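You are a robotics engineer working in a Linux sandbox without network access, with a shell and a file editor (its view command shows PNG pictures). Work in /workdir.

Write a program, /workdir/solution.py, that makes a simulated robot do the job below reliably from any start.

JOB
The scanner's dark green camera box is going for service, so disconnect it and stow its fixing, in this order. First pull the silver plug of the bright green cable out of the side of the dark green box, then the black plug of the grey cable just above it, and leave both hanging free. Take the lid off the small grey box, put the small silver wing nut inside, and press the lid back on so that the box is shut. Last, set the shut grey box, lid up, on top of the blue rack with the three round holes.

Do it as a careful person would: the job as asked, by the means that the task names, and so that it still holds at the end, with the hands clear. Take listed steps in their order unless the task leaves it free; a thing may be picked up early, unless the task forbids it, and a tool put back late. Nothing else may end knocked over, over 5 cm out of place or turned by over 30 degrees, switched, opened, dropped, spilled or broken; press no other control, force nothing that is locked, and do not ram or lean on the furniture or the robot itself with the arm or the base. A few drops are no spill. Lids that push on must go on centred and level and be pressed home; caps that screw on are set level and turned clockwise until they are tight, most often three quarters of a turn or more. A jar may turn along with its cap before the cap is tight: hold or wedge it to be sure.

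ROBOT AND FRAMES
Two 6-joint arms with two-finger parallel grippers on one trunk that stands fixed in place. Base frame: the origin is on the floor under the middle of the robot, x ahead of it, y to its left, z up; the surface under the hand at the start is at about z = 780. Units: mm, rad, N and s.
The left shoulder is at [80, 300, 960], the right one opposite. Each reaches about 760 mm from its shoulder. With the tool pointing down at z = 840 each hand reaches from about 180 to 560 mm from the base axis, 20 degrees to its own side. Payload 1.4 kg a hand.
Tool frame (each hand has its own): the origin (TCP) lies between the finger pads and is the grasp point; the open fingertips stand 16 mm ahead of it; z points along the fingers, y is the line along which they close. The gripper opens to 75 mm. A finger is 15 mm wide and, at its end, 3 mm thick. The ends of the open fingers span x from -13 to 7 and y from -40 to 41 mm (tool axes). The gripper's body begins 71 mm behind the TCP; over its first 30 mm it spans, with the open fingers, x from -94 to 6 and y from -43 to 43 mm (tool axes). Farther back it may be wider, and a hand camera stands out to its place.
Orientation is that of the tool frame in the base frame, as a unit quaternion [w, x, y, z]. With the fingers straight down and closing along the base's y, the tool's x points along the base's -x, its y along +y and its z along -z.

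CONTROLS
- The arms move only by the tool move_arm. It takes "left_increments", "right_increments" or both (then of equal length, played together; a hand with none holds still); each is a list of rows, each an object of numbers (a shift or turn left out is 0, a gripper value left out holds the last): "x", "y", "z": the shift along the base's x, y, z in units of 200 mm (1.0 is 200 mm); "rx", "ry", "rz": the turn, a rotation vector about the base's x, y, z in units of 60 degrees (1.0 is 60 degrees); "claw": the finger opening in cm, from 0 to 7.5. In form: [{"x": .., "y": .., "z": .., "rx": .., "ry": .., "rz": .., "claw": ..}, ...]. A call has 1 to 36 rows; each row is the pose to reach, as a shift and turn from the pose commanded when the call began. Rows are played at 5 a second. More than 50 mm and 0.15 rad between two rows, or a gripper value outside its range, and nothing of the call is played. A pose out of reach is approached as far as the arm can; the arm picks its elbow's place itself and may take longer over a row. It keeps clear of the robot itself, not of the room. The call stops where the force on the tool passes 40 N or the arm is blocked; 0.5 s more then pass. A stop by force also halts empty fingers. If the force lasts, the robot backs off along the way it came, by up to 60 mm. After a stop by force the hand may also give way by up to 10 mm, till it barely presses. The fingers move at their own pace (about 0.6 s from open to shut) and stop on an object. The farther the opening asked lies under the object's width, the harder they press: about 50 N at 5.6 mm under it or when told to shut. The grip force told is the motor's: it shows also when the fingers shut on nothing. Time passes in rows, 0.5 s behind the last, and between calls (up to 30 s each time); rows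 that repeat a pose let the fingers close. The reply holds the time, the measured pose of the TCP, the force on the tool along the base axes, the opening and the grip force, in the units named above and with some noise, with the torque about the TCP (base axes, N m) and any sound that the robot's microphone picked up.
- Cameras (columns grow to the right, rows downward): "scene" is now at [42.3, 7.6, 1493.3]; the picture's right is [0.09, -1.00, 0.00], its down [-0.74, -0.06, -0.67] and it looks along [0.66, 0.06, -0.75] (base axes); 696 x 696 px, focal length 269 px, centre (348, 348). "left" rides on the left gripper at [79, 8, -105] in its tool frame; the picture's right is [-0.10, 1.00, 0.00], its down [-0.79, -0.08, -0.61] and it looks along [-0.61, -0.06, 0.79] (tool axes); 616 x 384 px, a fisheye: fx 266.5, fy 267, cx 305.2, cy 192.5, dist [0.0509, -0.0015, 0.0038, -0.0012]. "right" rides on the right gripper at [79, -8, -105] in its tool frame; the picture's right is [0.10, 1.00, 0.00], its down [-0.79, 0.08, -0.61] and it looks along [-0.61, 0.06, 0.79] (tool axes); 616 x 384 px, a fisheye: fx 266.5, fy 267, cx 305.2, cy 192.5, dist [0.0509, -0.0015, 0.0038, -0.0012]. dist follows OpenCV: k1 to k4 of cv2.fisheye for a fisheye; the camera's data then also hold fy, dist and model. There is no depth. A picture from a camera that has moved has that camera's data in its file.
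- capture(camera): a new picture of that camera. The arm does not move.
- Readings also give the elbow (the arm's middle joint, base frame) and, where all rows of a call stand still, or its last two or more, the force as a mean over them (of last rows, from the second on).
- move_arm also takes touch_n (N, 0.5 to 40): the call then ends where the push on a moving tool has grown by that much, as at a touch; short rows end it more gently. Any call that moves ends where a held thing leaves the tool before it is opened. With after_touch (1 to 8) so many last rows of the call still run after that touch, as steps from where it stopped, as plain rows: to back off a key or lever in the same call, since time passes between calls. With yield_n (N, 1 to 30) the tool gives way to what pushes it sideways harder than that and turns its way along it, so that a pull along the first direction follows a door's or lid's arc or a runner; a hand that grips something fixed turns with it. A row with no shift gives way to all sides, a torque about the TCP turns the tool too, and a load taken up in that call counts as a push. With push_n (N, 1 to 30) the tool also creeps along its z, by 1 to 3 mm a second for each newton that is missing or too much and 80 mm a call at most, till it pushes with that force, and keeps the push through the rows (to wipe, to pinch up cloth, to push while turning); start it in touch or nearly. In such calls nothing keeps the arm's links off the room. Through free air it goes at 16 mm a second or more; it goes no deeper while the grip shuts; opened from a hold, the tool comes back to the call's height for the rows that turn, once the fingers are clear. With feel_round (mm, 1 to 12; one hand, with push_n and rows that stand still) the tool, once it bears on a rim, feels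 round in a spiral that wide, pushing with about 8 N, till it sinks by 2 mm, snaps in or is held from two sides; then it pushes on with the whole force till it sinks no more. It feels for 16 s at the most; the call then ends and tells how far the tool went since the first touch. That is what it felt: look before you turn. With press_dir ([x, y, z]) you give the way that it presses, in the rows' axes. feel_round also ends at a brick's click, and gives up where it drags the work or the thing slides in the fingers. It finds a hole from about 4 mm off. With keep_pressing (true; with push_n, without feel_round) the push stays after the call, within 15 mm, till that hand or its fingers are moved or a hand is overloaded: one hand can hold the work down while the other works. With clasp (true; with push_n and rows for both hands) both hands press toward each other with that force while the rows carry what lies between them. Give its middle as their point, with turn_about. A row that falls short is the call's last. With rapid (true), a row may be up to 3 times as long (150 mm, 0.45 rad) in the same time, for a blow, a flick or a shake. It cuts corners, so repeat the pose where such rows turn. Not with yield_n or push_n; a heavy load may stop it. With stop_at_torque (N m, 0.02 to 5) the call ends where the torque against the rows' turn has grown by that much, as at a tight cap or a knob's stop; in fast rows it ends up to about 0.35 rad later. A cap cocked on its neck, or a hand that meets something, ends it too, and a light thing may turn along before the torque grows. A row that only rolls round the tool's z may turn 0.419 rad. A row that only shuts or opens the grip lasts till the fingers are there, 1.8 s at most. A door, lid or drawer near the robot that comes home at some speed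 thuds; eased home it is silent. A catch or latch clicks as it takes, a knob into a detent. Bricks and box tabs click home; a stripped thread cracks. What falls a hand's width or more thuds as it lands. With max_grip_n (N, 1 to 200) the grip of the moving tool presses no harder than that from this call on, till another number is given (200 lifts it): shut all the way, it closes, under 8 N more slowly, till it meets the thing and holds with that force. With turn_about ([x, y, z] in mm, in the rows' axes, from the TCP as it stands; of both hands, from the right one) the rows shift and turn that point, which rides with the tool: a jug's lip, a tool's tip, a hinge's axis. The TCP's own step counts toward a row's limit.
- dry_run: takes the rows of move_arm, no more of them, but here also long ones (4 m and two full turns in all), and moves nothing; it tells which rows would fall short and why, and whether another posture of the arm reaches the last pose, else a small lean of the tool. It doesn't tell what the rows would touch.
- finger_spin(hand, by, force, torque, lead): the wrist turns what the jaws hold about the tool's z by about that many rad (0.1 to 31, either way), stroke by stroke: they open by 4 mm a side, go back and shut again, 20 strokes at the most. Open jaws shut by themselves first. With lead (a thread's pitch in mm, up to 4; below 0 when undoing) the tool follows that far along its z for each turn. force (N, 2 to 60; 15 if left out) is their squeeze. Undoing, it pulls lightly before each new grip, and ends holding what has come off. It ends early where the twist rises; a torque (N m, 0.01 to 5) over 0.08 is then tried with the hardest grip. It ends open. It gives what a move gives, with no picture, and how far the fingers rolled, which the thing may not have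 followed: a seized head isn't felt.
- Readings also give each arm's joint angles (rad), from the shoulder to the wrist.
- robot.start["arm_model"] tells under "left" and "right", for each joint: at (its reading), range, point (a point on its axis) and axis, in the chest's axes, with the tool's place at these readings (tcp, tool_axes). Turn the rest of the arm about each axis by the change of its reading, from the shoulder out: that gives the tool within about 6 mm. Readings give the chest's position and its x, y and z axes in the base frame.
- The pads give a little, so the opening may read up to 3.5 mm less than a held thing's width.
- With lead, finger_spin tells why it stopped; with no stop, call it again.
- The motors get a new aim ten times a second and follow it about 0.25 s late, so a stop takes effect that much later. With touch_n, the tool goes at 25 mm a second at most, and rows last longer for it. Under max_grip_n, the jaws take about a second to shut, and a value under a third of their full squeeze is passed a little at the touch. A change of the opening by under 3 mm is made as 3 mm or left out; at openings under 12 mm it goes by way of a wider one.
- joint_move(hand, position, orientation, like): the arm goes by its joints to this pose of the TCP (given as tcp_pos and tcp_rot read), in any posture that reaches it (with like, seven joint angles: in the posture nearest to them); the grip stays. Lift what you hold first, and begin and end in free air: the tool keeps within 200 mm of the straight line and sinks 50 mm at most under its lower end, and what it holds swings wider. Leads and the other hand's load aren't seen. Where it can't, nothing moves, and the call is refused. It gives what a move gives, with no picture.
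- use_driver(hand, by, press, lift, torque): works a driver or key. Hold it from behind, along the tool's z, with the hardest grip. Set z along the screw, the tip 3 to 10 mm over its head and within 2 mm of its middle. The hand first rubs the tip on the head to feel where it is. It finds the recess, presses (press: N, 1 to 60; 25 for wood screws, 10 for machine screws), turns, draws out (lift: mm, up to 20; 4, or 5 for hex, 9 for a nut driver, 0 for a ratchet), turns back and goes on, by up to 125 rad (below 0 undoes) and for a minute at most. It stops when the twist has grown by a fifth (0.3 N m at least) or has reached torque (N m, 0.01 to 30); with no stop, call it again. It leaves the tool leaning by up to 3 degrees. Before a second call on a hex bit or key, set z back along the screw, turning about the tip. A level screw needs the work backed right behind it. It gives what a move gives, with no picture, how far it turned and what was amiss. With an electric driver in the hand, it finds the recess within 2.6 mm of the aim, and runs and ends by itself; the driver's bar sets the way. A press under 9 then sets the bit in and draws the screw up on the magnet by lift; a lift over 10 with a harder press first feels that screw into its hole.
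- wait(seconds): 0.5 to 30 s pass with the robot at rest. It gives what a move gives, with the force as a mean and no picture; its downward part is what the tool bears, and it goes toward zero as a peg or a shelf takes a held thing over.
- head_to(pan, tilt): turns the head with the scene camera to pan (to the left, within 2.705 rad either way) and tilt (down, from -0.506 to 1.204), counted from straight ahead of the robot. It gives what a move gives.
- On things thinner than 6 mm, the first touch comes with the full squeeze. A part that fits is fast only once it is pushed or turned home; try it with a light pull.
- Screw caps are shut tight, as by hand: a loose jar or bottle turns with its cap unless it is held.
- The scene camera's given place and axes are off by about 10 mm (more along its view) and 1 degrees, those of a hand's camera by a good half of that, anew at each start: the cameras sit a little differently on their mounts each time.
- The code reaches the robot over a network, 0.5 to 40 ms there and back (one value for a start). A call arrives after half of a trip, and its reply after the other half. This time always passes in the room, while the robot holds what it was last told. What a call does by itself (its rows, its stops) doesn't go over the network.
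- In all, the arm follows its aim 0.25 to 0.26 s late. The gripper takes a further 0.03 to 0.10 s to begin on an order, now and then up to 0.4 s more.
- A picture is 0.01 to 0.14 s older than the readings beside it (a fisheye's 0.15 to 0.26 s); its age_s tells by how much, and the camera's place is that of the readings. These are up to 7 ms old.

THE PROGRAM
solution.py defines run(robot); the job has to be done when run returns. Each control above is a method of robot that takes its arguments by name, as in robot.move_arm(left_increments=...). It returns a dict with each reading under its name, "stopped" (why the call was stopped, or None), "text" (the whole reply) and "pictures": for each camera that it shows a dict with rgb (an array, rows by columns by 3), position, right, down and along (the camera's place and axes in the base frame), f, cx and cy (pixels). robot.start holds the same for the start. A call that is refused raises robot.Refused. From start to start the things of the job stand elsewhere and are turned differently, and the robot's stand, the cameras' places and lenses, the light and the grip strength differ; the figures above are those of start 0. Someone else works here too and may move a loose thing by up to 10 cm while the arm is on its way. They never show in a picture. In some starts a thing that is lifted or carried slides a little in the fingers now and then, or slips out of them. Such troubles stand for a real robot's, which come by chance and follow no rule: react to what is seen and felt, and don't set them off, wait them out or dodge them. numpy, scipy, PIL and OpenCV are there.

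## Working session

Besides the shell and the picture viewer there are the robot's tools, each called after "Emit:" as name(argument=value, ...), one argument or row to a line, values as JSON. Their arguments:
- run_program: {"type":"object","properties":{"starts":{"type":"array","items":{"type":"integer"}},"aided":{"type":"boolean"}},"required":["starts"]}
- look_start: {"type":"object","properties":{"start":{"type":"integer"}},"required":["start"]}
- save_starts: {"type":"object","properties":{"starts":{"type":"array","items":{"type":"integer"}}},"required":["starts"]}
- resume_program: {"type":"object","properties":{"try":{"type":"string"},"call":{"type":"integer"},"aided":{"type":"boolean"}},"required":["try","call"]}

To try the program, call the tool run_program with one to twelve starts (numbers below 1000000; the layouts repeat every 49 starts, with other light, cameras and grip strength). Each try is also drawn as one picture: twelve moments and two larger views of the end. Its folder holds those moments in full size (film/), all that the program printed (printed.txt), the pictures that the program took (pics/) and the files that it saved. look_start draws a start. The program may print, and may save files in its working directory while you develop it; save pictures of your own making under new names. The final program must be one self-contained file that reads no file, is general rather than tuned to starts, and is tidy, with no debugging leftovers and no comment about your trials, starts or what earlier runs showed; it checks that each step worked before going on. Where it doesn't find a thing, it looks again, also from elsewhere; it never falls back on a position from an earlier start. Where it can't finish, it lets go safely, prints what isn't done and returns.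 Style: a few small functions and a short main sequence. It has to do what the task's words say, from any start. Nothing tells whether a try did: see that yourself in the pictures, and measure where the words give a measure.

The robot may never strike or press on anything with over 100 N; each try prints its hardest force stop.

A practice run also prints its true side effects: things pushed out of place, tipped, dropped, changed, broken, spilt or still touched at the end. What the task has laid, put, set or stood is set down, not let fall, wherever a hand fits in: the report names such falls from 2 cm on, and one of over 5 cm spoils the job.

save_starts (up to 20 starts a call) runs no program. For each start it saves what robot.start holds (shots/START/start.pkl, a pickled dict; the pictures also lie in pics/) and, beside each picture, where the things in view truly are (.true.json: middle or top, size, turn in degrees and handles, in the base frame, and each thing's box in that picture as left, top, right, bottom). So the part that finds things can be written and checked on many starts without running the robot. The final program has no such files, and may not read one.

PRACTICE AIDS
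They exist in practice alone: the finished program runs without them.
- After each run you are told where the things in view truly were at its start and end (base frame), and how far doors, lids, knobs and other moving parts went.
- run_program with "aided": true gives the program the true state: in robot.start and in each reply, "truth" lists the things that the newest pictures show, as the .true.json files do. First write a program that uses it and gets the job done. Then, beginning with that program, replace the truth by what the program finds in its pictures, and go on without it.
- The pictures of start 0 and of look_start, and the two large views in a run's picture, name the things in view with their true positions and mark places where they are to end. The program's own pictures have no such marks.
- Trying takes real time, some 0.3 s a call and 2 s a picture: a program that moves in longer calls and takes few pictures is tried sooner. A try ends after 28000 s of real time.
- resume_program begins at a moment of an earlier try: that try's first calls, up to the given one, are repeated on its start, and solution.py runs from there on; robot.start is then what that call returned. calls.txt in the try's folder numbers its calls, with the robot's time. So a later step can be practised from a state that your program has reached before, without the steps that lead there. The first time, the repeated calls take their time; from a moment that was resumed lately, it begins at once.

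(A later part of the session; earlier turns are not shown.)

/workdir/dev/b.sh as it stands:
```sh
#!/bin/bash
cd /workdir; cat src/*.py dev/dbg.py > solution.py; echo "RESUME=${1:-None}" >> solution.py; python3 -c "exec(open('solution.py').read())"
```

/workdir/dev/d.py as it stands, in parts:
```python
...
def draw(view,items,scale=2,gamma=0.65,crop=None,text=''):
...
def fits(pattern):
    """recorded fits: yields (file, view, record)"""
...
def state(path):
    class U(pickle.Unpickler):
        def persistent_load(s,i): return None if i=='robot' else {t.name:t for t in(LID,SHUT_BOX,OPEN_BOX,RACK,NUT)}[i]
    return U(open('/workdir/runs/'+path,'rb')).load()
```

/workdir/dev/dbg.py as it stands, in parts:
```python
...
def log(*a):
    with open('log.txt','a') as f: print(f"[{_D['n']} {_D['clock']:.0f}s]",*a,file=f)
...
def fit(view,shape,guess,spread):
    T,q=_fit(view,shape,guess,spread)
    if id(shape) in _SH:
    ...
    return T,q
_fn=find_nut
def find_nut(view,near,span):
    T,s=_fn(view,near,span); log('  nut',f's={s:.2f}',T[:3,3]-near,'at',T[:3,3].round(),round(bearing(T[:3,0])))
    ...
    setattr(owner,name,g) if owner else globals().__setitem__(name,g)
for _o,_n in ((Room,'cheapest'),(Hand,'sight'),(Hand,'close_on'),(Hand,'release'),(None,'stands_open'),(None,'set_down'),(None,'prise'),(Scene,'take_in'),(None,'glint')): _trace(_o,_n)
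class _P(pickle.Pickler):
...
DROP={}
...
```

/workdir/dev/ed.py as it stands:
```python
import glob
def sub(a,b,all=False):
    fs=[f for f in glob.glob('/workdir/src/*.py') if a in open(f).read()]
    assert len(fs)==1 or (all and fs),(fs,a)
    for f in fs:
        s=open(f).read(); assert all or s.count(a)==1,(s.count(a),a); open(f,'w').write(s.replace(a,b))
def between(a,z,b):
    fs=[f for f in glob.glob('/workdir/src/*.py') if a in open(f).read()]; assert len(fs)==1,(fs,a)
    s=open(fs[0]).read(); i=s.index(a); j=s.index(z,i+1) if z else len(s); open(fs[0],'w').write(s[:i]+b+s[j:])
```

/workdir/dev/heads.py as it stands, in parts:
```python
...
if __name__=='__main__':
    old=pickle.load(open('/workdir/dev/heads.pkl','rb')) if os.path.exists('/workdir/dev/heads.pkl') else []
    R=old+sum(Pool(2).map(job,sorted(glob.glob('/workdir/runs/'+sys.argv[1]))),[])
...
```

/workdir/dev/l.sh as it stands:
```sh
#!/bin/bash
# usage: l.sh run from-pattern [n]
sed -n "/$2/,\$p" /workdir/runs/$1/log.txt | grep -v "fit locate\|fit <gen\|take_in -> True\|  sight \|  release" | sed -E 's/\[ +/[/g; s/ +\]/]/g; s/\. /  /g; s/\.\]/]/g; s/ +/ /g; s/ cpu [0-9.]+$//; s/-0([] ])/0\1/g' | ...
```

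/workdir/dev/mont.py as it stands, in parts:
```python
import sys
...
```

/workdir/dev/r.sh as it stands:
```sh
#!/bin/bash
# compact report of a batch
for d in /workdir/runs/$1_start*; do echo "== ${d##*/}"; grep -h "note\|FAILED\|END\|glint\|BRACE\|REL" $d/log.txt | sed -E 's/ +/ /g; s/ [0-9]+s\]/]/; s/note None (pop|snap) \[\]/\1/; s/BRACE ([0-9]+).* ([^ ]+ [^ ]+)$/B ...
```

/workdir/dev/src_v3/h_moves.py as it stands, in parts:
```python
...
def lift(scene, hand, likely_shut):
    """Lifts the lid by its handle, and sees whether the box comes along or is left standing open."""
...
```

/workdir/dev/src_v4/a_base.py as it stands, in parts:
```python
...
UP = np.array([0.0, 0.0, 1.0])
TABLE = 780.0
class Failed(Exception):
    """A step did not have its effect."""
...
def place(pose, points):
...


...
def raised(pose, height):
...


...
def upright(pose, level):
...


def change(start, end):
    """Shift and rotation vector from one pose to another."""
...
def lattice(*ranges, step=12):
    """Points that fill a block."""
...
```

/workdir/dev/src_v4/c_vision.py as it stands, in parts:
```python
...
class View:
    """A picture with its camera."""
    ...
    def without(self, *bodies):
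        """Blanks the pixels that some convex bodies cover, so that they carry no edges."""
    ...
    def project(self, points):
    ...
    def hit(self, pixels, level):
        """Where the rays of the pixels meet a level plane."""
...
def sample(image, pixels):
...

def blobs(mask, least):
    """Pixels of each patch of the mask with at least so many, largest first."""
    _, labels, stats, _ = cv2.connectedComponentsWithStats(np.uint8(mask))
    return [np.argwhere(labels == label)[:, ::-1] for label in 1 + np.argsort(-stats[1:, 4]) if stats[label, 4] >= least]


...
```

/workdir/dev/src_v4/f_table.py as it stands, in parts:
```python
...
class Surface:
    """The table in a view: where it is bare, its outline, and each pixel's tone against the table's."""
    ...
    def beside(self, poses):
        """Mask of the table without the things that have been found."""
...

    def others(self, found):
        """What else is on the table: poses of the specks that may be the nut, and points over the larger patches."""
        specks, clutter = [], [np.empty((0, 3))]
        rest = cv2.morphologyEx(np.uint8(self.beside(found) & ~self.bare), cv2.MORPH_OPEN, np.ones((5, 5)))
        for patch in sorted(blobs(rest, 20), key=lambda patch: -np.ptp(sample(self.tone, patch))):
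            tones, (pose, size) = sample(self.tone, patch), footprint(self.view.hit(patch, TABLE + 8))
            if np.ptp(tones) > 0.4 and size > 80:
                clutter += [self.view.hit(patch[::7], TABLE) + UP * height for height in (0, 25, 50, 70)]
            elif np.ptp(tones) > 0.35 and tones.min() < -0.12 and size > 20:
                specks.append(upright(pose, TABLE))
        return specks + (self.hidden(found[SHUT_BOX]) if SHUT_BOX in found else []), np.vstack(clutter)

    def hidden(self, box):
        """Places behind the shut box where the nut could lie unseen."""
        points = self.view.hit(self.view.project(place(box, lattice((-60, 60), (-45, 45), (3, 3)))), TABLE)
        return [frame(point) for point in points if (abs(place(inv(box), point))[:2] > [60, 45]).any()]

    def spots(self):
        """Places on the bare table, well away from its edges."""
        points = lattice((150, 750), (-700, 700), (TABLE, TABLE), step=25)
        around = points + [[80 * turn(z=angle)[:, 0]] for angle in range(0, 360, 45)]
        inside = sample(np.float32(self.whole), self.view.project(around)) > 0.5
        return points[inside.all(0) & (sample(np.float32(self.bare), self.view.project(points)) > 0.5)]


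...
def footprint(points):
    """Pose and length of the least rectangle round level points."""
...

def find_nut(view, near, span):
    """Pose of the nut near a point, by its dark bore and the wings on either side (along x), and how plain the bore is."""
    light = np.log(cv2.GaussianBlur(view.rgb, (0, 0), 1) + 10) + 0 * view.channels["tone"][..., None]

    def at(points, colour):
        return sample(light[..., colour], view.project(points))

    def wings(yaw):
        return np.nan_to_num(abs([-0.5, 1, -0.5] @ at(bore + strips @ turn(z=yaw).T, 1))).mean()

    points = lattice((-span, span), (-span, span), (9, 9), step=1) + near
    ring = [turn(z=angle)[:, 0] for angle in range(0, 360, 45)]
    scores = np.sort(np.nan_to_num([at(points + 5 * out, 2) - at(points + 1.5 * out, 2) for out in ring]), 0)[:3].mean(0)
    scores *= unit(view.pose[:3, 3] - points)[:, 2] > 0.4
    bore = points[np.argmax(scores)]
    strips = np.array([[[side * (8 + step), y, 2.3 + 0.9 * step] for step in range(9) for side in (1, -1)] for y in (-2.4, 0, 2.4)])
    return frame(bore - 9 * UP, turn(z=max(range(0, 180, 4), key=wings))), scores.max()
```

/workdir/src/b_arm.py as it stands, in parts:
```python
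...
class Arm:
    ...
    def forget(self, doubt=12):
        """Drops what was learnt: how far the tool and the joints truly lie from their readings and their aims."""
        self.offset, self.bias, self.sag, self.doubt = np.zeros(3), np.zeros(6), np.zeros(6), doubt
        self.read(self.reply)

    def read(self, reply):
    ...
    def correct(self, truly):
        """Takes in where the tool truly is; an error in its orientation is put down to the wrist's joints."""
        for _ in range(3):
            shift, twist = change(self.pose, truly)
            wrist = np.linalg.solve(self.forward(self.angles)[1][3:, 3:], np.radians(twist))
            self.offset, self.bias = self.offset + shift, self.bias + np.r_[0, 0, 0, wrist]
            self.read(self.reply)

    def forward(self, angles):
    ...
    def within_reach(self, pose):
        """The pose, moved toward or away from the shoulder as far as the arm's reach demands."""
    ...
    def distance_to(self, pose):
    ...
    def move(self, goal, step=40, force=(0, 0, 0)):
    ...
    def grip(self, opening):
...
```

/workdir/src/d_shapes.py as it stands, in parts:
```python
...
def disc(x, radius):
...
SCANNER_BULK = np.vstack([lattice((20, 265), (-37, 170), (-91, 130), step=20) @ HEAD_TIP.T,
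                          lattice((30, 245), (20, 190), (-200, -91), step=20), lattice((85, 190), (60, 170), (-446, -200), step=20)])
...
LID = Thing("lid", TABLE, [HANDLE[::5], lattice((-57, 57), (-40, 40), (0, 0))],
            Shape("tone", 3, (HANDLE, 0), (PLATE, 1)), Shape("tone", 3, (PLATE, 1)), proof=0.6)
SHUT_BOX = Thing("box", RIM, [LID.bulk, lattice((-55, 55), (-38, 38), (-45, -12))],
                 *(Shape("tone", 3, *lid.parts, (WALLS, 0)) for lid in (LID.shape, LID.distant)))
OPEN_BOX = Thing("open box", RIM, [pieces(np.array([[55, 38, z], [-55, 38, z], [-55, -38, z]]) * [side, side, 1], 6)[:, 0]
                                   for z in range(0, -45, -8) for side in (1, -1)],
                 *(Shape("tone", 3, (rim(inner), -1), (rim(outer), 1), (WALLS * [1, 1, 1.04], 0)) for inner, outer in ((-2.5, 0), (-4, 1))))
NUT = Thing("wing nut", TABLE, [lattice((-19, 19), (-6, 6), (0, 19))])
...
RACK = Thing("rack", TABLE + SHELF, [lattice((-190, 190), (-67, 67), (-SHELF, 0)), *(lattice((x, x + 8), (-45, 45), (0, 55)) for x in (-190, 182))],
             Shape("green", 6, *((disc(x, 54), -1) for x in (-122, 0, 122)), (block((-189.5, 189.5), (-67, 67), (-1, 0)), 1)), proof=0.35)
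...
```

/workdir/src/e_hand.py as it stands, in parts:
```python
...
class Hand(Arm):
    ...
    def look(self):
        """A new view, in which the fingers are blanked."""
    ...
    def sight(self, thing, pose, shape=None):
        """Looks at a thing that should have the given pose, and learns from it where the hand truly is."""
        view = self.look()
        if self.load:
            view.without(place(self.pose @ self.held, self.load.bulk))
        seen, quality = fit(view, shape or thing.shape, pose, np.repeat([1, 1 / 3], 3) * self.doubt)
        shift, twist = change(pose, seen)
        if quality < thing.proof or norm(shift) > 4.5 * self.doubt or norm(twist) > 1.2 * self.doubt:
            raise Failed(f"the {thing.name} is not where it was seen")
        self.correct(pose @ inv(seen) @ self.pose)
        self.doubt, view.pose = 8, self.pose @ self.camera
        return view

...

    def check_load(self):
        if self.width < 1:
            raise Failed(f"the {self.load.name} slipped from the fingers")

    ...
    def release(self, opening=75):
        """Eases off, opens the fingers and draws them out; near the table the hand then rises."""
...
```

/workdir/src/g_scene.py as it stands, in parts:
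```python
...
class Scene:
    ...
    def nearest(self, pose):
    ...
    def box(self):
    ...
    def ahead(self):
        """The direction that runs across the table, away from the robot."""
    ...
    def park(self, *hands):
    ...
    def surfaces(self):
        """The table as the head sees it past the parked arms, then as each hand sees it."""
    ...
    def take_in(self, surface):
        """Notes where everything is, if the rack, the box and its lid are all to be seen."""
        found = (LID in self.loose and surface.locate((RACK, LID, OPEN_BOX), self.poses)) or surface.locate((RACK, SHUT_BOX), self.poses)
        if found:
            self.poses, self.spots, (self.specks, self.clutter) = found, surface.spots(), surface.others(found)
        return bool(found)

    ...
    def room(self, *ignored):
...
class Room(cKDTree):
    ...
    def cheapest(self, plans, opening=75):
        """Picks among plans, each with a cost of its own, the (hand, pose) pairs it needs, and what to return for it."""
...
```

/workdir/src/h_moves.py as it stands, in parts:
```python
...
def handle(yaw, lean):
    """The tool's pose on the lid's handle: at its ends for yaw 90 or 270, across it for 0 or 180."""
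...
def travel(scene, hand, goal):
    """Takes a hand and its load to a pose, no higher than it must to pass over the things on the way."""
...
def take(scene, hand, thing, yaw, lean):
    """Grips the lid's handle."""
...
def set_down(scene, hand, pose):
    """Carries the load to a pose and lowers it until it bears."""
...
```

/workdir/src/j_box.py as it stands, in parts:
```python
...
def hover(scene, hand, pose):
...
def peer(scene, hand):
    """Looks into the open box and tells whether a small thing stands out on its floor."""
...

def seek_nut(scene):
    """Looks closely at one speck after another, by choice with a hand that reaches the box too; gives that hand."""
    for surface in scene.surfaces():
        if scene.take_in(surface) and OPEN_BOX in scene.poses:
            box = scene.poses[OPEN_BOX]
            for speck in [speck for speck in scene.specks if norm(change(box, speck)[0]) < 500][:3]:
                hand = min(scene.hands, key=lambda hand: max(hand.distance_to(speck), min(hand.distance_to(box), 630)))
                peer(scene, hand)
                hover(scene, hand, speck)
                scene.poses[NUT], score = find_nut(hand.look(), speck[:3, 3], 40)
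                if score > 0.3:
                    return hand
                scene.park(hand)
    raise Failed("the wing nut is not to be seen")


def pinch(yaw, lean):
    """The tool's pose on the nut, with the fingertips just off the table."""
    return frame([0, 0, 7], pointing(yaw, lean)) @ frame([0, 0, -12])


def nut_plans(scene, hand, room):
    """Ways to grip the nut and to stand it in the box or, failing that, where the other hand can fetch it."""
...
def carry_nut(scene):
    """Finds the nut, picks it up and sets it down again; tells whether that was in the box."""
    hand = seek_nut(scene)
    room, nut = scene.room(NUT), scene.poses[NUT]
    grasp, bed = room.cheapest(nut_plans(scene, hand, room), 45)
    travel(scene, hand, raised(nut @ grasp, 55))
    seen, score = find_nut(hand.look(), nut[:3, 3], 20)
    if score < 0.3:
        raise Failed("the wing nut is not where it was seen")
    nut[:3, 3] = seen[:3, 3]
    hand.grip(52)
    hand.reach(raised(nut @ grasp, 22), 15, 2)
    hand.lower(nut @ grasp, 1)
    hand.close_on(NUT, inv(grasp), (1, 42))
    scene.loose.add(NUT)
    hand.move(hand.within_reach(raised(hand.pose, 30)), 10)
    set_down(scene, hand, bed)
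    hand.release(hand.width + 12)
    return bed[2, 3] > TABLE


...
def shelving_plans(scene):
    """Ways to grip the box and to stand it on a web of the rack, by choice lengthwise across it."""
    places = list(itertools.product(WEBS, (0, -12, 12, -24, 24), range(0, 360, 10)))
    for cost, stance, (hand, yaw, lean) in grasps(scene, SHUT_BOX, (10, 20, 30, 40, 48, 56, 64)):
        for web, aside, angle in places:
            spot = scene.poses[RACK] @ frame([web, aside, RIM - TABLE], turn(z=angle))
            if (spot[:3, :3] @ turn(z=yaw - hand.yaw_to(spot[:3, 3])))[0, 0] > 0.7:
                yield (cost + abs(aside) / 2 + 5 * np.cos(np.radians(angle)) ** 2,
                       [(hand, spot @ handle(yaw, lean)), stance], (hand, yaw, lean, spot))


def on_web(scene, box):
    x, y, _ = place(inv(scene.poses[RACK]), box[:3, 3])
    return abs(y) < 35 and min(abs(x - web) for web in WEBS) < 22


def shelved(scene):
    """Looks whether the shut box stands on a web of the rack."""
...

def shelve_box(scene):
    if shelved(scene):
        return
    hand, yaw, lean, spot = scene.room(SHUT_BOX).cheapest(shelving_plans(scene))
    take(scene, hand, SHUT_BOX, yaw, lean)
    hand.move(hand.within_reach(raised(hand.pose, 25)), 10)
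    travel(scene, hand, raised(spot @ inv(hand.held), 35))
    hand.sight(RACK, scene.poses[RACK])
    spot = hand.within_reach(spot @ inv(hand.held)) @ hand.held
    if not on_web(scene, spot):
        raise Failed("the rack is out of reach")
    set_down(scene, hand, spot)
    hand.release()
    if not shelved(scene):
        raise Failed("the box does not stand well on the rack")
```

View /workdir/pics/m1.png

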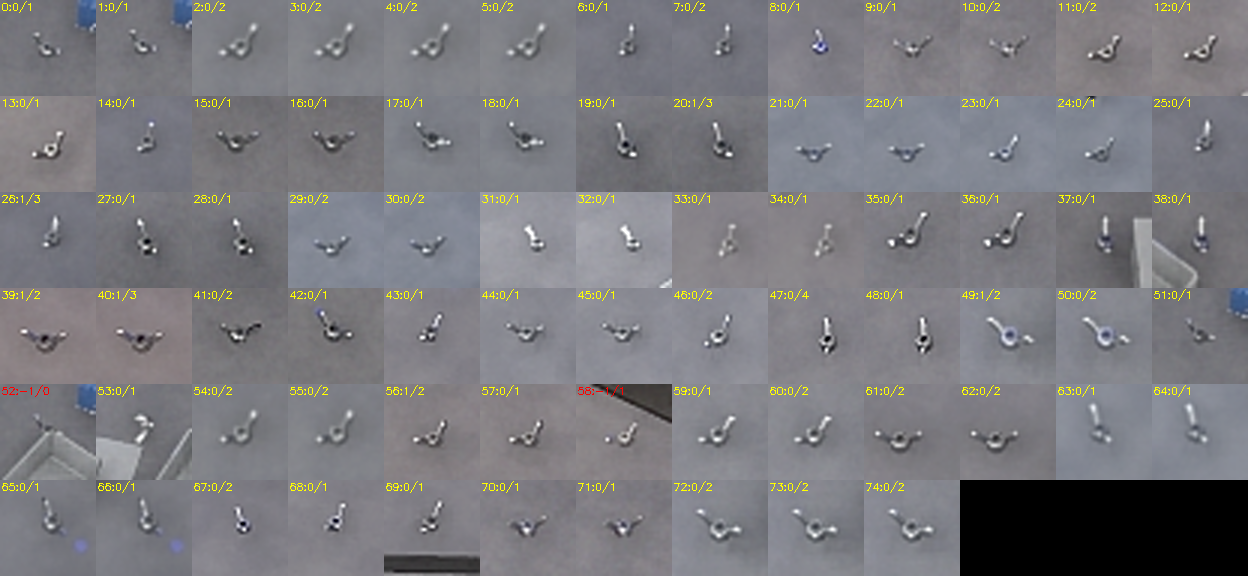

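```bash
cd /workdir && dev/l.sh 053_start0 "STEP take" 30 | grep -v "fit sight\|look_past"| cut -c1-150 | head -22; cat > /tmp/a.py <<'E'
import pickle
exec(open('/workdir/dev/d.py').read())
np.set_printoptions(precision=0,suppress=True,linewidth=200)
w,d=state('053_start0/state_99.pkl'); print(d['specks'][0][:3,3],len(d['specks']),len(d['clutter']),len(d['spots']))
import matplotlib; matplotlib.use('agg'); import matplotlib.pyplot as p
p.figure(figsize=(8,5))
for P,m in((d['spots'],'g.'),(d['clutter'],'k,'),(np.array(d['specks'])[:,:3,3],'rx'),*((place(T,t.bulk),'b,') for t,T in d['poses'].items())): p.plot(-P[:,1],P[:,0],m)
p.axis('equal');p.xlim(-700,600);p.ylim(200,1000);p.savefig('/workdir/pics/m1.png',dpi=90)
E
rm -f pics/m1.png; python3 /tmp/a.py
```

```text
[34 48s] STEP take the lid off the box
[42 63s] cheapest -> (right, 270, 20, [450 -25 825] [0 0 -39.8])
[55 82s] close_on right box [5.7 0.5 21.1] [159.9 -0.1 -90.2] (44, 54) -> | now [464.3 -164.7 846.8] [-180 20.1 178.2] w 49.1 
[59 86s] TRUE box [459, -151, 834] -90.0 0 | lid [459, -151, 867] -90.0 0
[59 86s] fit stands_open openbox q=0.43 [15.8 10 -10.9] [0 0 -0.5] at [482 -154 814] -92
[59 86s] stands_open right -> False | now [463.8 -165.8 879.3] [-179.6 19.9 178.2] w 49.1 
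[64 93s] set_down right [450 -25 825] [0 0 -39.8] -> | now [450.9 -24.6 847.4] [-179.6 20.5 -129.6] w 49.1 
[72 105s] TRUE box [444, -11, 804] -38.0 0 | lid [444, -11, 837] -38.0 0 | box [460, 298, 802] -90.0 0
[81 119s] note None pop []
[86 131s] prise right -> | now [450.6 -25.1 885.3] [-179.5 20.4 -129.7] w 49.1 
[86 131s] BRACE 6 1,-4,-3,-1,3, 3,-4,-4,-3,2, 5,-5,-3,-3,4, 5,-5,-4,-3,4, 5,-6,-5,-3,4, 49,-17,-25,-41,20,
[89 133s] TRUE box [451, -18, 802] -37.0 0 | lid [441, -11, 869] -38.0 1
[89 133s] fit stands_open openbox q=0.76 [10.2 -7.2 -0.6] [0 0 0.7] at [460 -32 824] -39
[89 133s] stands_open right -> True | now [449.2 -26.9 882.3] [-179.7 20 -129.8] w 49.1
[89 133s] cheapest -> [450 100 780] [0 0 -14.6] 
[95 143s] set_down right [450 100 780] [0 0 -14.6] -> | now [449.7 102.8 805.3] [-178.3 20.8 -103.6] w 49.1 
[99 147s] STEP put the wing nut in the box
[111 164s] TRUE lid [440, 115, 790] -12.0 0
[126 220s] glint [461.9 -30.5 825] [0 0 140.6] -> 0.12 
[132 225s] nut s=0.10 [-18 13 0] at [475 -88 780] 160
[134 230s] FAILED Failed('the wing nut is not to be seen') ['stow_nut', '<genexpr>', 'carry_nut', 'seek_nut']
[134 230s] STEP let go
[552. -36. 780.] 46 6952 350Traceback (most recent call last):
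  File "/tmp/a.py", line 5, in <module>
    import matplotlib; matplotlib.use('agg'); import matplotlib.pyplot as p
    ^^^^^^^^^^^^^^^^^
ModuleNotFoundError: No module named 'matplotlib'
```

View /workdir/pics/m1.png

```text
The path /workdir/pics/m1.png does not exist. Please provide a valid path.
```

```bash
cd /workdir && cat >> dev/d.py <<'E'
def chart(d,text=''):
    im=np.full((400,620,3),255,np.uint8)
    def put(P,c,r):
        for p in np.reshape(P,(-1,3)): cv2.circle(im,(int(350-p[1]/2),int(520-p[0]/2)),r,c,-1)
    put(d['clutter'],(0,0,0),0); put(d['spots'],(0,180,0),1); put(place(d['scanner'],SCANNER_BULK)[place(d['scanner'],SCANNER_BULK)[:,2]<900],(200,100,0),1)
    for t,T in d['poses'].items(): put(place(T,t.bulk),(0,0,255),0)
    put([s[:3,3] for s in d['specks']],(255,0,0),2); cv2.putText(im,text,(3,12),0,.45,(0,0,0),1); return im
def tile(ims,cols):
    from PIL import Image
    h,w=max(i.shape[0] for i in ims),max(i.shape[1] for i in ims); W=Image.new('RGB',(w*cols,h*-(-len(ims)//cols)))
    for k,im in enumerate(ims): W.paste(Image.fromarray(np.ascontiguousarray(im)),(k%cols*w,k//cols*h))
    W.save('/workdir/pics/m1.png')
E
sed -i '1s/import sys,/import pickle, os, sys,/' dev/d.py; cat > /tmp/a.py <<'E'
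exec(open('/workdir/dev/d.py').read())
tile([chart(state(f)[1],f) for f in ('053_start0/state_99.pkl','053_start11/state_99.pkl',*[sorted(glob.glob(f'/workdir/runs/053_start{s}/state_*'),key=lambda f:int(f.split('_')[-1][:-4]))[3][14:] for s in(15,1)])],2)
E
rm -f pics/m1.png; python3 /tmp/a.py
```

```text
(no output)
```

View /workdir/pics/m1.png

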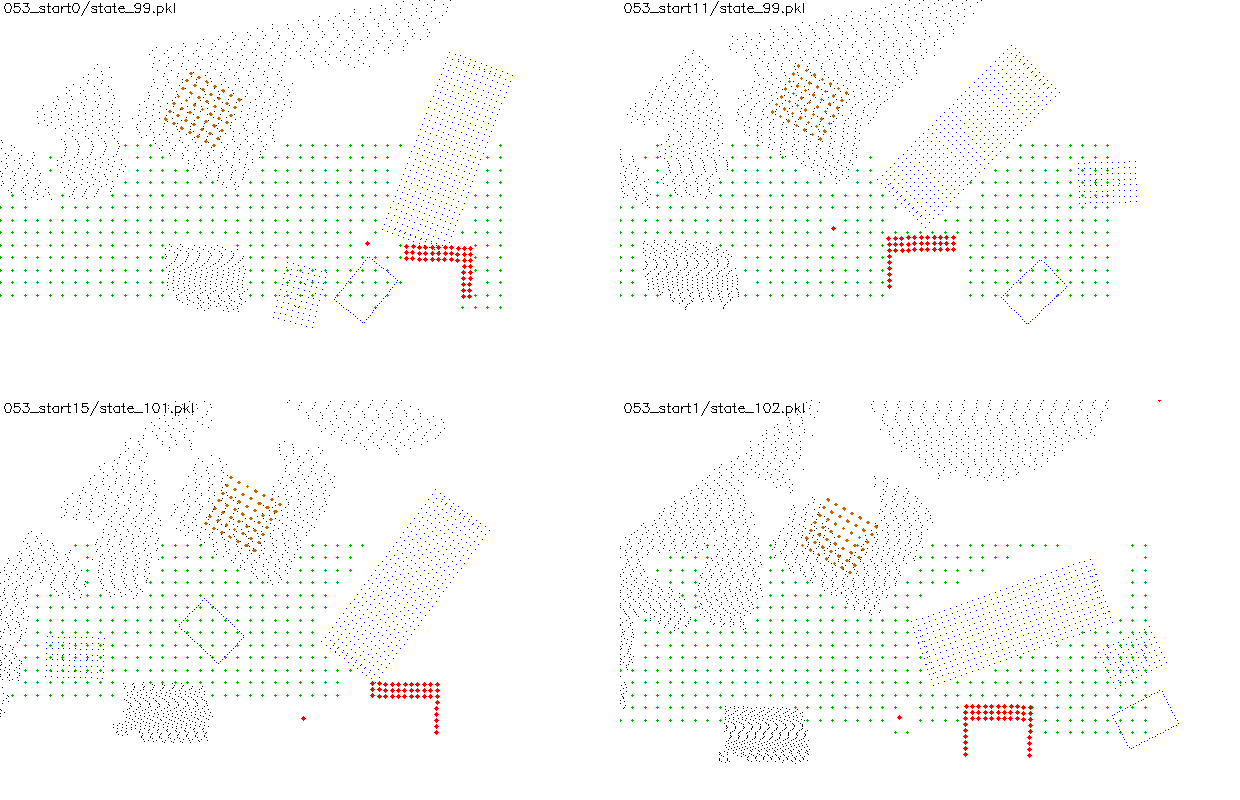

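```bash
cd /workdir && cat > /tmp/e.py <<'E'
import sys; sys.path.insert(0,'/workdir/dev')
from ed import *
between("    def others(self, found):","    def hidden(",'''    def patches(self, mask):
        """Pixels, tones, pose and length of each patch of a mask."""
        return [(patch, sample(self.tone, patch), *footprint(self.view.hit(patch, TABLE + 8))) for patch in blobs(mask, 20)]

    def clutter(self, found):
        """Points over the large things that are on the table besides those found."""
        return np.vstack([np.empty((0, 3))] + [
            self.view.hit(patch[::7], TABLE) + UP * height for patch, tones, _, size in self.patches(solid(self.beside(found) & ~self.bare))
            if np.ptp(tones) > 0.4 and size > 80 for height in (0, 25, 50, 70)])

    def specks(self, found):
        """Poses of the small things that may be the nut, the plainest first."""
        large = np.zeros(self.bare.shape, np.uint8)
        for patch, _, _, size in self.patches(abs(self.tone) > 0.2):
            large[patch[:, 1], patch[:, 0]] = size > 70
        rest = self.patches(solid(self.beside(found) & ~self.bare & (cv2.dilate(large, np.ones((5, 5))) == 0)))
        return [upright(pose, TABLE) for _, tones, pose, size in sorted(rest, key=lambda patch: -np.ptp(patch[1]))
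                if np.ptp(tones) > 0.3 and tones.min() < -0.1 and 20 < size < 80]

''')
sub('''        inside = sample(np.float32(self.whole), self.view.project(around)) > 0.5
        return points[inside.all(0) & (sample(np.float32(self.bare), self.view.project(points)) > 0.5)]
''','''        return points[(sample(np.float32(self.whole), self.view.project(around)) > 0.5).all(0)]
''')
sub("Places on the bare table,","Places on the table,")
sub('''def blobs(mask''','''def solid(mask):
    """The mask without its thin parts."""
    return cv2.morphologyEx(np.uint8(mask), cv2.MORPH_OPEN, np.ones((5, 5)))


def blobs(mask''')
sub("self.poses, self.spots, (self.specks, self.clutter) = found, surface.spots(), surface.others(found)",
'''self.poses, self.spots, self.clutter = found, surface.spots(), surface.clutter(found)
            self.specks = [speck for speck in surface.specks(found) if self.nearest(speck).distance_to(speck) < 690]
            if SHUT_BOX in found and not any(norm(change(self.box(), speck)[0]) < 300 for speck in self.specks):
                self.specks += surface.hidden(self.box())''')
E
python3 /tmp/e.py; cat > dev/sp.py <<'E'
exec(open('/workdir/dev/d.py').read())
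TH={t.name:t for t in(LID,SHUT_BOX,OPEN_BOX,RACK,NUT)}
R=pickle.load(open('/workdir/dev/heads.pkl','rb')); o=[]; ims=[]
for i,r in enumerate(R):
    v=View(pickle.load(open(r['f'],'rb'))); su=Surface(v,r['seeds']); found={TH[k]:p for k,p in r['found'].items()}
    sp=[s for s in su.specks(found) if np.hypot(s[0,3]-80,abs(s[1,3])-300)<690]; d=[norm(s[:2,3]-r['nut'][:2]) for s in sp]; k=next((j for j,x in enumerate(d) if x<35),-1)
    if k or len(sp)>1: o.append(f'{i}:{k}/{len(sp)}')
    for j,s in enumerate(sp):
        if j!=k:
            u=v.project(s[:3,3]).round().astype(int); im=np.ascontiguousarray(cv2.resize((255*(v.rgb[u[1]-16:u[1]+16,u[0]-16:u[0]+16]/255)**.7).astype(np.uint8),(96,96),interpolation=cv2.INTER_CUBIC))
            cv2.putText(im,f'{i}:{j}',(1,10),0,.35,(255,255,0),1); ims.append(im)
print(*o); tile(ims,13)
E
rm -f pics/m1.png; python3 dev/sp.py
```

```text
Traceback (most recent call last):
  File "/workdir/dev/sp.py", line 10, in <module>
    u=v.project(s[:3,3]).round().astype(int); im=np.ascontiguousarray(cv2.resize((255*(v.rgb[u[1]-16:u[1]+16,u[0]-16:u[0]+16]/255)**.7).astype(np.uint8),(96,96),interpolation=cv2.INTER_CUBIC))
                                                                      ~~~~~~~~~~^^^^^^^^^^^^^^^^^^^^^^^^^^^^^^^^^^^^^^^^^^^^^^^^^^^^^^^^^^^^^^^^^^^^^^^^^^^^^^^^^^^^^^^^^^^^^^^^^^^^^^^^^^^^^^^
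cv2.error: OpenCV(4.12.0) /io/opencv/modules/imgproc/src/resize.cpp:4208: error: (-215:Assertion failed) !ssize.empty() in function 'resize'
```

View /workdir/pics/m1.png

```text
The path /workdir/pics/m1.png does not exist. Please provide a valid path.
```

```bash
cd /workdir && sed -i 's/u=v.project(s\[:3,3\]).round().astype(int)/u=v.project(s[:3,3]).round().astype(int).clip(16,680)/' dev/sp.py; rm -f pics/m1.png; python3 dev/sp.py
```

```text
2:0/2 6:0/2 14:0/2 32:1/2 33:1/2 34:1/2 37:-1/0 40:0/2 41:0/2 48:0/2 49:2/3 52:-1/0 55:1/2 72:0/3 73:0/4 74:0/3
```

View /workdir/pics/m1.png

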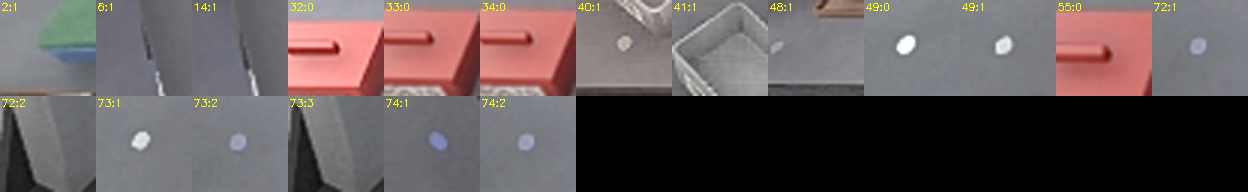

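```bash
cd /workdir && cat > /tmp/e.py <<'E'
import sys; sys.path.insert(0,'/workdir/dev')
from ed import *
between("    def specks(self, found):","    def hidden(",'''    def specks(self, found):
        """Poses of the small things with bare table round them that may be the nut, the plainest first."""
        beside, large = self.beside(found), np.zeros(self.bare.shape, np.uint8)
        for patch, _, _, size in self.patches(beside & (abs(self.tone) > 0.2)):
            large[patch[:, 1], patch[:, 0]] = size > 70
        rest = self.patches(solid(beside & ~self.bare & (cv2.dilate(large, np.ones((5, 5))) == 0)))
        return [upright(pose, TABLE) for _, tones, pose, size in sorted(rest, key=lambda patch: patch[1].min())
                if np.ptp(tones) > 0.3 and tones.min() < -0.1 and 20 < size < 80
                and np.mean(self.at(self.bare, place(pose, disc(0, 40)))) > 0.4]

    def at(self, mask, points):
        return sample(np.float32(mask), self.view.project(points)) > 0.5

''')
sub("points[(sample(np.float32(self.whole), self.view.project(around)) > 0.5).all(0)]","points[self.at(self.whole, around).all(0)]")
sub("the plainest first","the darkest first")
E
python3 /tmp/e.py; python3 dev/sp.py; cat > dev/hn.py <<'E'
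exec(open('/workdir/dev/d.py').read())
ims=[]
for f,v,r in fits('0[45]*/d/*nut'):
    if r['spread']<30 and 'all' not in sys.argv: continue
    near=r['guess']; su=Surface(v,lattice((-60,60),(-60,60),(0,0))+near)
    sp=[s for s in su.specks({}) if norm(s[:3,3]-near)<50]
    if r['q']>.3 and sp and norm(change(sp[0],r['T'])[0])<10: print('ok',end=' '); continue
    u=v.project(near).round().astype(int).clip(50,[566,334])
    ims.append(draw(v,[(np.array([[0,0,8],[22,0,8],[-22,0,8]]),s) for s in sp],1.5,crop=(u[0]-50,u[1]-50,u[0]+50,u[1]+50),text=f"{f.split('/')[0][9:]} {r['q']:.2f} {len(sp)}"))
tile(ims,8)
E
rm -f pics/m1.png; python3 dev/hn.py
```

```text
2:0/2 6:0/2 14:1/2 39:1/2 40:1/2 49:0/3 52:-1/0 72:0/2 73:0/3 74:0/3
ok ok ok ok ok ok ok ok ok ok ok ok ok ok ok ok ok ok ok ok ok ok ok ok ok ok ok ok ok ok ok ok ok ok ok ok ok 
```

View /workdir/pics/m1.png

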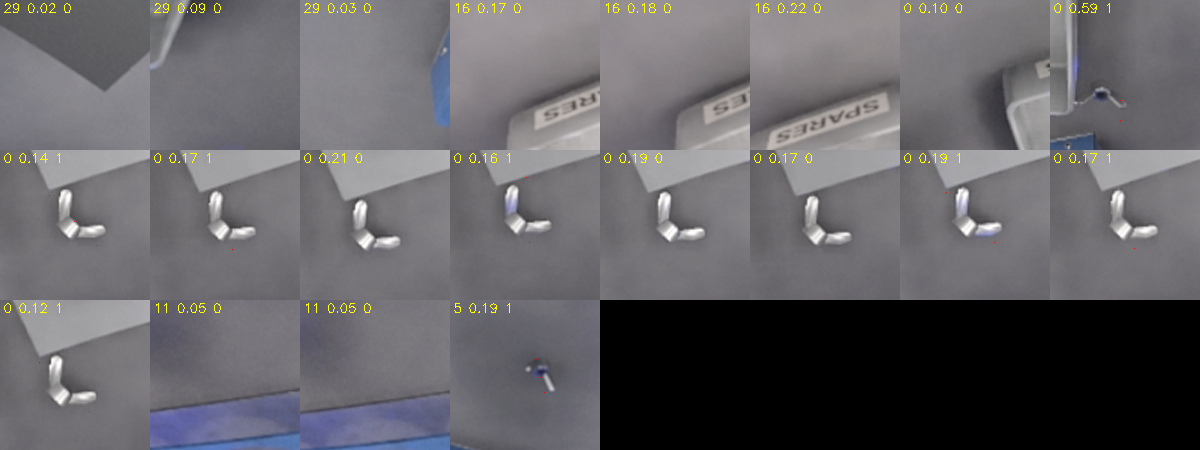

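```bash
cd /workdir && cat > /tmp/e.py <<'E'
import sys; sys.path.insert(0,'/workdir/dev')
from ed import *
sub("def specks(self, found):","def specks(self, found, least=20):")
sub("and tones.min() < -0.1 and 20 < size < 80","and (tones.min() < -0.1 or size > 38) and least < size < 80")
sub('''def find_nut(view, near, span):
    """Pose of the nut near a point, by its dark bore and the wings on either side (along x), and how plain the bore is."""''',
'''def find_bore(view, near, span):
    """Pose of an upright nut near a point, by its dark bore and the wings on either side, and how plain the bore is."""''')
sub('''key=wings))), scores.max()
''','''key=wings))), scores.max()


def find_nut(view, near, span):
    """Pose of the nut near a point, with its wings along x, or None; one that shows no bore is known by its size."""
    pose, score = find_bore(view, near, span)
    if score > 0.3:
        return pose
    specks = Surface(view, lattice((-60, 60), (-60, 60), (0, 0)) + near).specks({}, least=27)
    return next((speck for speck in specks if norm(speck[:3, 3] - near) < span + 10), None)
''')
between("def seek_nut(scene):","def pinch(",'''def seek_nut(scene):
    """Looks closely at one speck after another, by choice with a hand that reaches the box too; gives hand and pose."""
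    for surface in scene.surfaces():
        if scene.take_in(surface) and OPEN_BOX in scene.poses:
            for speck in scene.specks[:3]:
                hand = min(scene.hands, key=lambda hand: max(hand.distance_to(speck), min(hand.distance_to(scene.box()), 630)))
                peer(scene, hand)
                hover(scene, hand, speck)
                nut = find_nut(hand.look(), speck[:3, 3], 40)
                if nut is not None:
                    return hand, nut
                scene.park(hand)
    raise Failed("the wing nut is not to be seen")


''')
between("    hand = seek_nut(scene)","    hand.grip(52)",'''    hand, nut = seek_nut(scene)
    room, scene.poses[NUT] = scene.room(NUT), nut
    grasp, bed = room.cheapest(nut_plans(scene, hand, room), 45)
    travel(scene, hand, raised(nut @ grasp, 55))
    seen = find_nut(hand.look(), nut[:3, 3], 20)
    if seen is None:
        raise Failed("the wing nut is not where it was seen")
    nut[:3, 3] = seen[:3, 3]
''')
between("def shelve_box(scene):",None,'''def shelve_box(scene):
    """The empty hand first learns where it truly is above the rack; then it fetches the box and stands it there."""
    if shelved(scene):
        return
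    hand, yaw, lean, spot = scene.room(SHUT_BOX).cheapest(shelving_plans(scene))
    rack, grasp = scene.poses[RACK], handle(yaw, lean)
    travel(scene, hand, raised(spot @ grasp, 50))
    hand.sight(RACK, rack)
    spot, learnt = hand.within_reach(spot @ grasp) @ inv(grasp), (hand.offset, hand.bias)
    if not on_web(scene, spot):
        raise Failed("the rack is out of reach")
    take(scene, hand, SHUT_BOX, yaw, lean)
    hand.lift()
    hand.offset, hand.bias = learnt
    travel(scene, hand, raised(spot @ inv(hand.held), 25))
    seen, quality = fit(scene.look(scene.ahead()), RACK.shape, rack, (40, 40, 1, 0.5, 0.5, 10))
    if quality > 0.6 and norm(change(rack, seen)[0]) > 20:
        raise Failed("the rack is not where it was seen")
    set_down(scene, hand, spot)
    hand.release()
    if not shelved(scene):
        raise Failed("the box does not stand well on the rack")


''')
sub("hand.move(hand.within_reach(raised(hand.pose, 30)), 10)","hand.lift()",all=True)
sub('''    def check_load(self):''','''    def lift(self):
        self.move(self.within_reach(raised(self.pose, 25)), 10)

    def check_load(self):''')
sub('''        view = self.look()
        if self.load:
            view.without(place(self.pose @ self.held, self.load.bulk))
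''','''        view = self.look()
''')
sub("(0, -12, 12, -24, 24)","range(-36, 37, 12)")
sub("cost + abs(aside) / 2 + 5","cost + aside ** 2 / 40 + 5")
sub("abs(y) < 35","abs(y) < 47")
E
python3 /tmp/e.py; python3 - <<'E'
s=open('/workdir/dev/dbg.py').read()
s=s.replace("_fn=find_nut\ndef find_nut(","_fn=find_bore\ndef find_bore(").replace("(None,'glint'))","(None,'glint'),(None,'find_nut'))")
open('/workdir/dev/dbg.py','w').write(s)
E
grep -n "def travel" -A22 src/h_moves.py | head -0; dev/r.sh 053 | cut -c1-420 | sed -E "s/F\('the rack[^]]*\]//g; s/\[[0-9]+\] //g"
```

```text
== 053_start0
pop pop pop BRACE 6 5,-6,-5,-3,4, 49,-17,-25,-41,20, spk 0.12  F('the wing nut is not to be seen') ['stow_nut', '<genexpr>', 'carry_nut', 'seek_nut'] spk 0.08  F('the fingers missed the wing nut') ['stow_nut', '<genexpr>', 'carry_nut', 'close_on'] spk 0.17  spk 0.17  spk 0.15  F('the wing nut is not to be seen') ['stow_nut', '<genexpr>', 'carry_nut',
== 053_start1
pop pop pop BRACE 7 4,-2,-4,-5,1, 67,-3,-33,-58,10, spk 0.10  spk 0.64  REL [ 1. -0. 0.] REL [2. 0. 1.] REL [ 0. -1. 0.] snap END cpu 39 
== 053_start11
pop pop pop BRACE 1 26,-6,-12,-22,7, spk 0.08  F('the wing nut is not where it was seen') ['stow_nut', '<genexpr>', 'carry_nut'] F('the wing nut is not to be seen') ['stow_nut', '<genexpr>', 'carry_nut', 'seek_nut'] spk 0.08  F('the wing nut is not to be seen') ['stow_nut', '<genexpr>', 'carry_nut', 'seek_nut'] F('the wing nut is not to be seen') ['stow_nut', '<
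== 053_start15
pop pop pop BRACE 4 -4,-1,2,2,0, -50,-7,-28,47,5, spk 0.15  spk 0.71  REL [0. 0. 0.] snap     F('t
== 053_start17
pop pop pop BRACE 5 6,-3,-5,-5,3, 41,-10,-16,-35,9, spk 0.14  spk 0.61  REL [0. 1. 1.] snap     F(
== 053_start19
pop pop pop BRACE 5 -3,-3,-1,1,1, -33,-13,-16,29,8, spk 0.16  spk 0.61  REL [ 1. -1. 2.] snap END cpu 35 
== 053_start20
pop pop pop BRACE 6 7,-1,-6,-7,3, 45,-7,-19,-41,8, spk 0.09  spk 0.56  REL [0. 2. 2.] snap     F('
== 053_start5
pop pop pop BRACE 3 -6,-5,-3,6,2, 30,-15,-21,-27,10, spk 0.04  spk 0.05  spk 0.14  F('the wing nut is not where it was seen') ['stow_nut', '<genexpr>', 'carry_nut'] spk 0.12  spk 0.10  spk 0.69  REL [-0. -1. -0.] snap F('it is out of reach') ['shelve_box', 'cheapest'] END cpu 126 
== 053_start8
pop pop pop BRACE 1 28,-5,-8,-25,4, spk 0.07  spk 0.60  REL [-0. 1. -0.] snap END cpu 53 
== 053_start9
pop pop F('a move ended early:  4 (right hand): the held thing left the tool') ['open_box', 'stands_open', 'reach', '_mv', 'move', 'play'] pop BRACE 6 4,-2,-1,-2,1, 48,-4,-24,-41,8, spk 0.07  spk 0.80  REL [ 1. -1. 0.] snap END cpu 56 
```

```bash
cd /workdir && cat > /tmp/e.py <<'E'
import sys; sys.path.insert(0,'/workdir/dev')
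from ed import *
sub("    hand.offset, hand.bias = learnt\n","    hand.assume(*learnt)\n")
sub('''        self.offset, self.bias, self.sag, self.doubt = np.zeros(3), np.zeros(6), np.zeros(6), doubt
        self.read(self.reply)
''','''        self.sag, self.doubt = np.zeros(6), doubt
        self.assume(np.zeros(3), np.zeros(6))

    def assume(self, offset, bias):
        self.offset, self.bias = offset, bias
        self.read(self.reply)
''')
sub('''            self.offset, self.bias = self.offset + shift, self.bias + np.r_[0, 0, 0, wrist]
            self.read(self.reply)
''','''            self.assume(self.offset + shift, self.bias + np.r_[0, 0, 0, wrist])
''')
E
python3 /tmp/e.py; dev/b.sh; cat > dev/r.sh <<'E'
#!/bin/bash
for d in /workdir/runs/$1_start*; do echo -n "== ${d##*start}: "; grep -h "note\|FAILED\|END\|glint\|BRACE\|REL\|sight rack\|shelve_box rack\|DROP" $d/log.txt | grep -v "^.*\]   sight" | sed -E 's/ +/ /g; s/ [0-9]+s\]/]/; s/.*note None (pop|snap) \[\]/\1/; s/.*BRACE ([0-9]+).*/B\1/; s/.*glint .*-> /g/; s/; the commanded pose is now the measured one//; s/stopped in row//; s/.*REL //; s/.*fit (sight|shelve_box) rack q=([^ ]*) (\[[^]]*\]).*/rack \2 \3/; s/FAILED Failed\((.*)\) \[.*/F \1/; s/a move ended early: //; s/the force on the tool passed.*stop\)/FORCE/; s/\.[0-9]?([] ])/\1/g; s/-0/0/g' | cut -c1-110 | tr '\n' ' '; echo; done
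E
```

```text
(no output)
```

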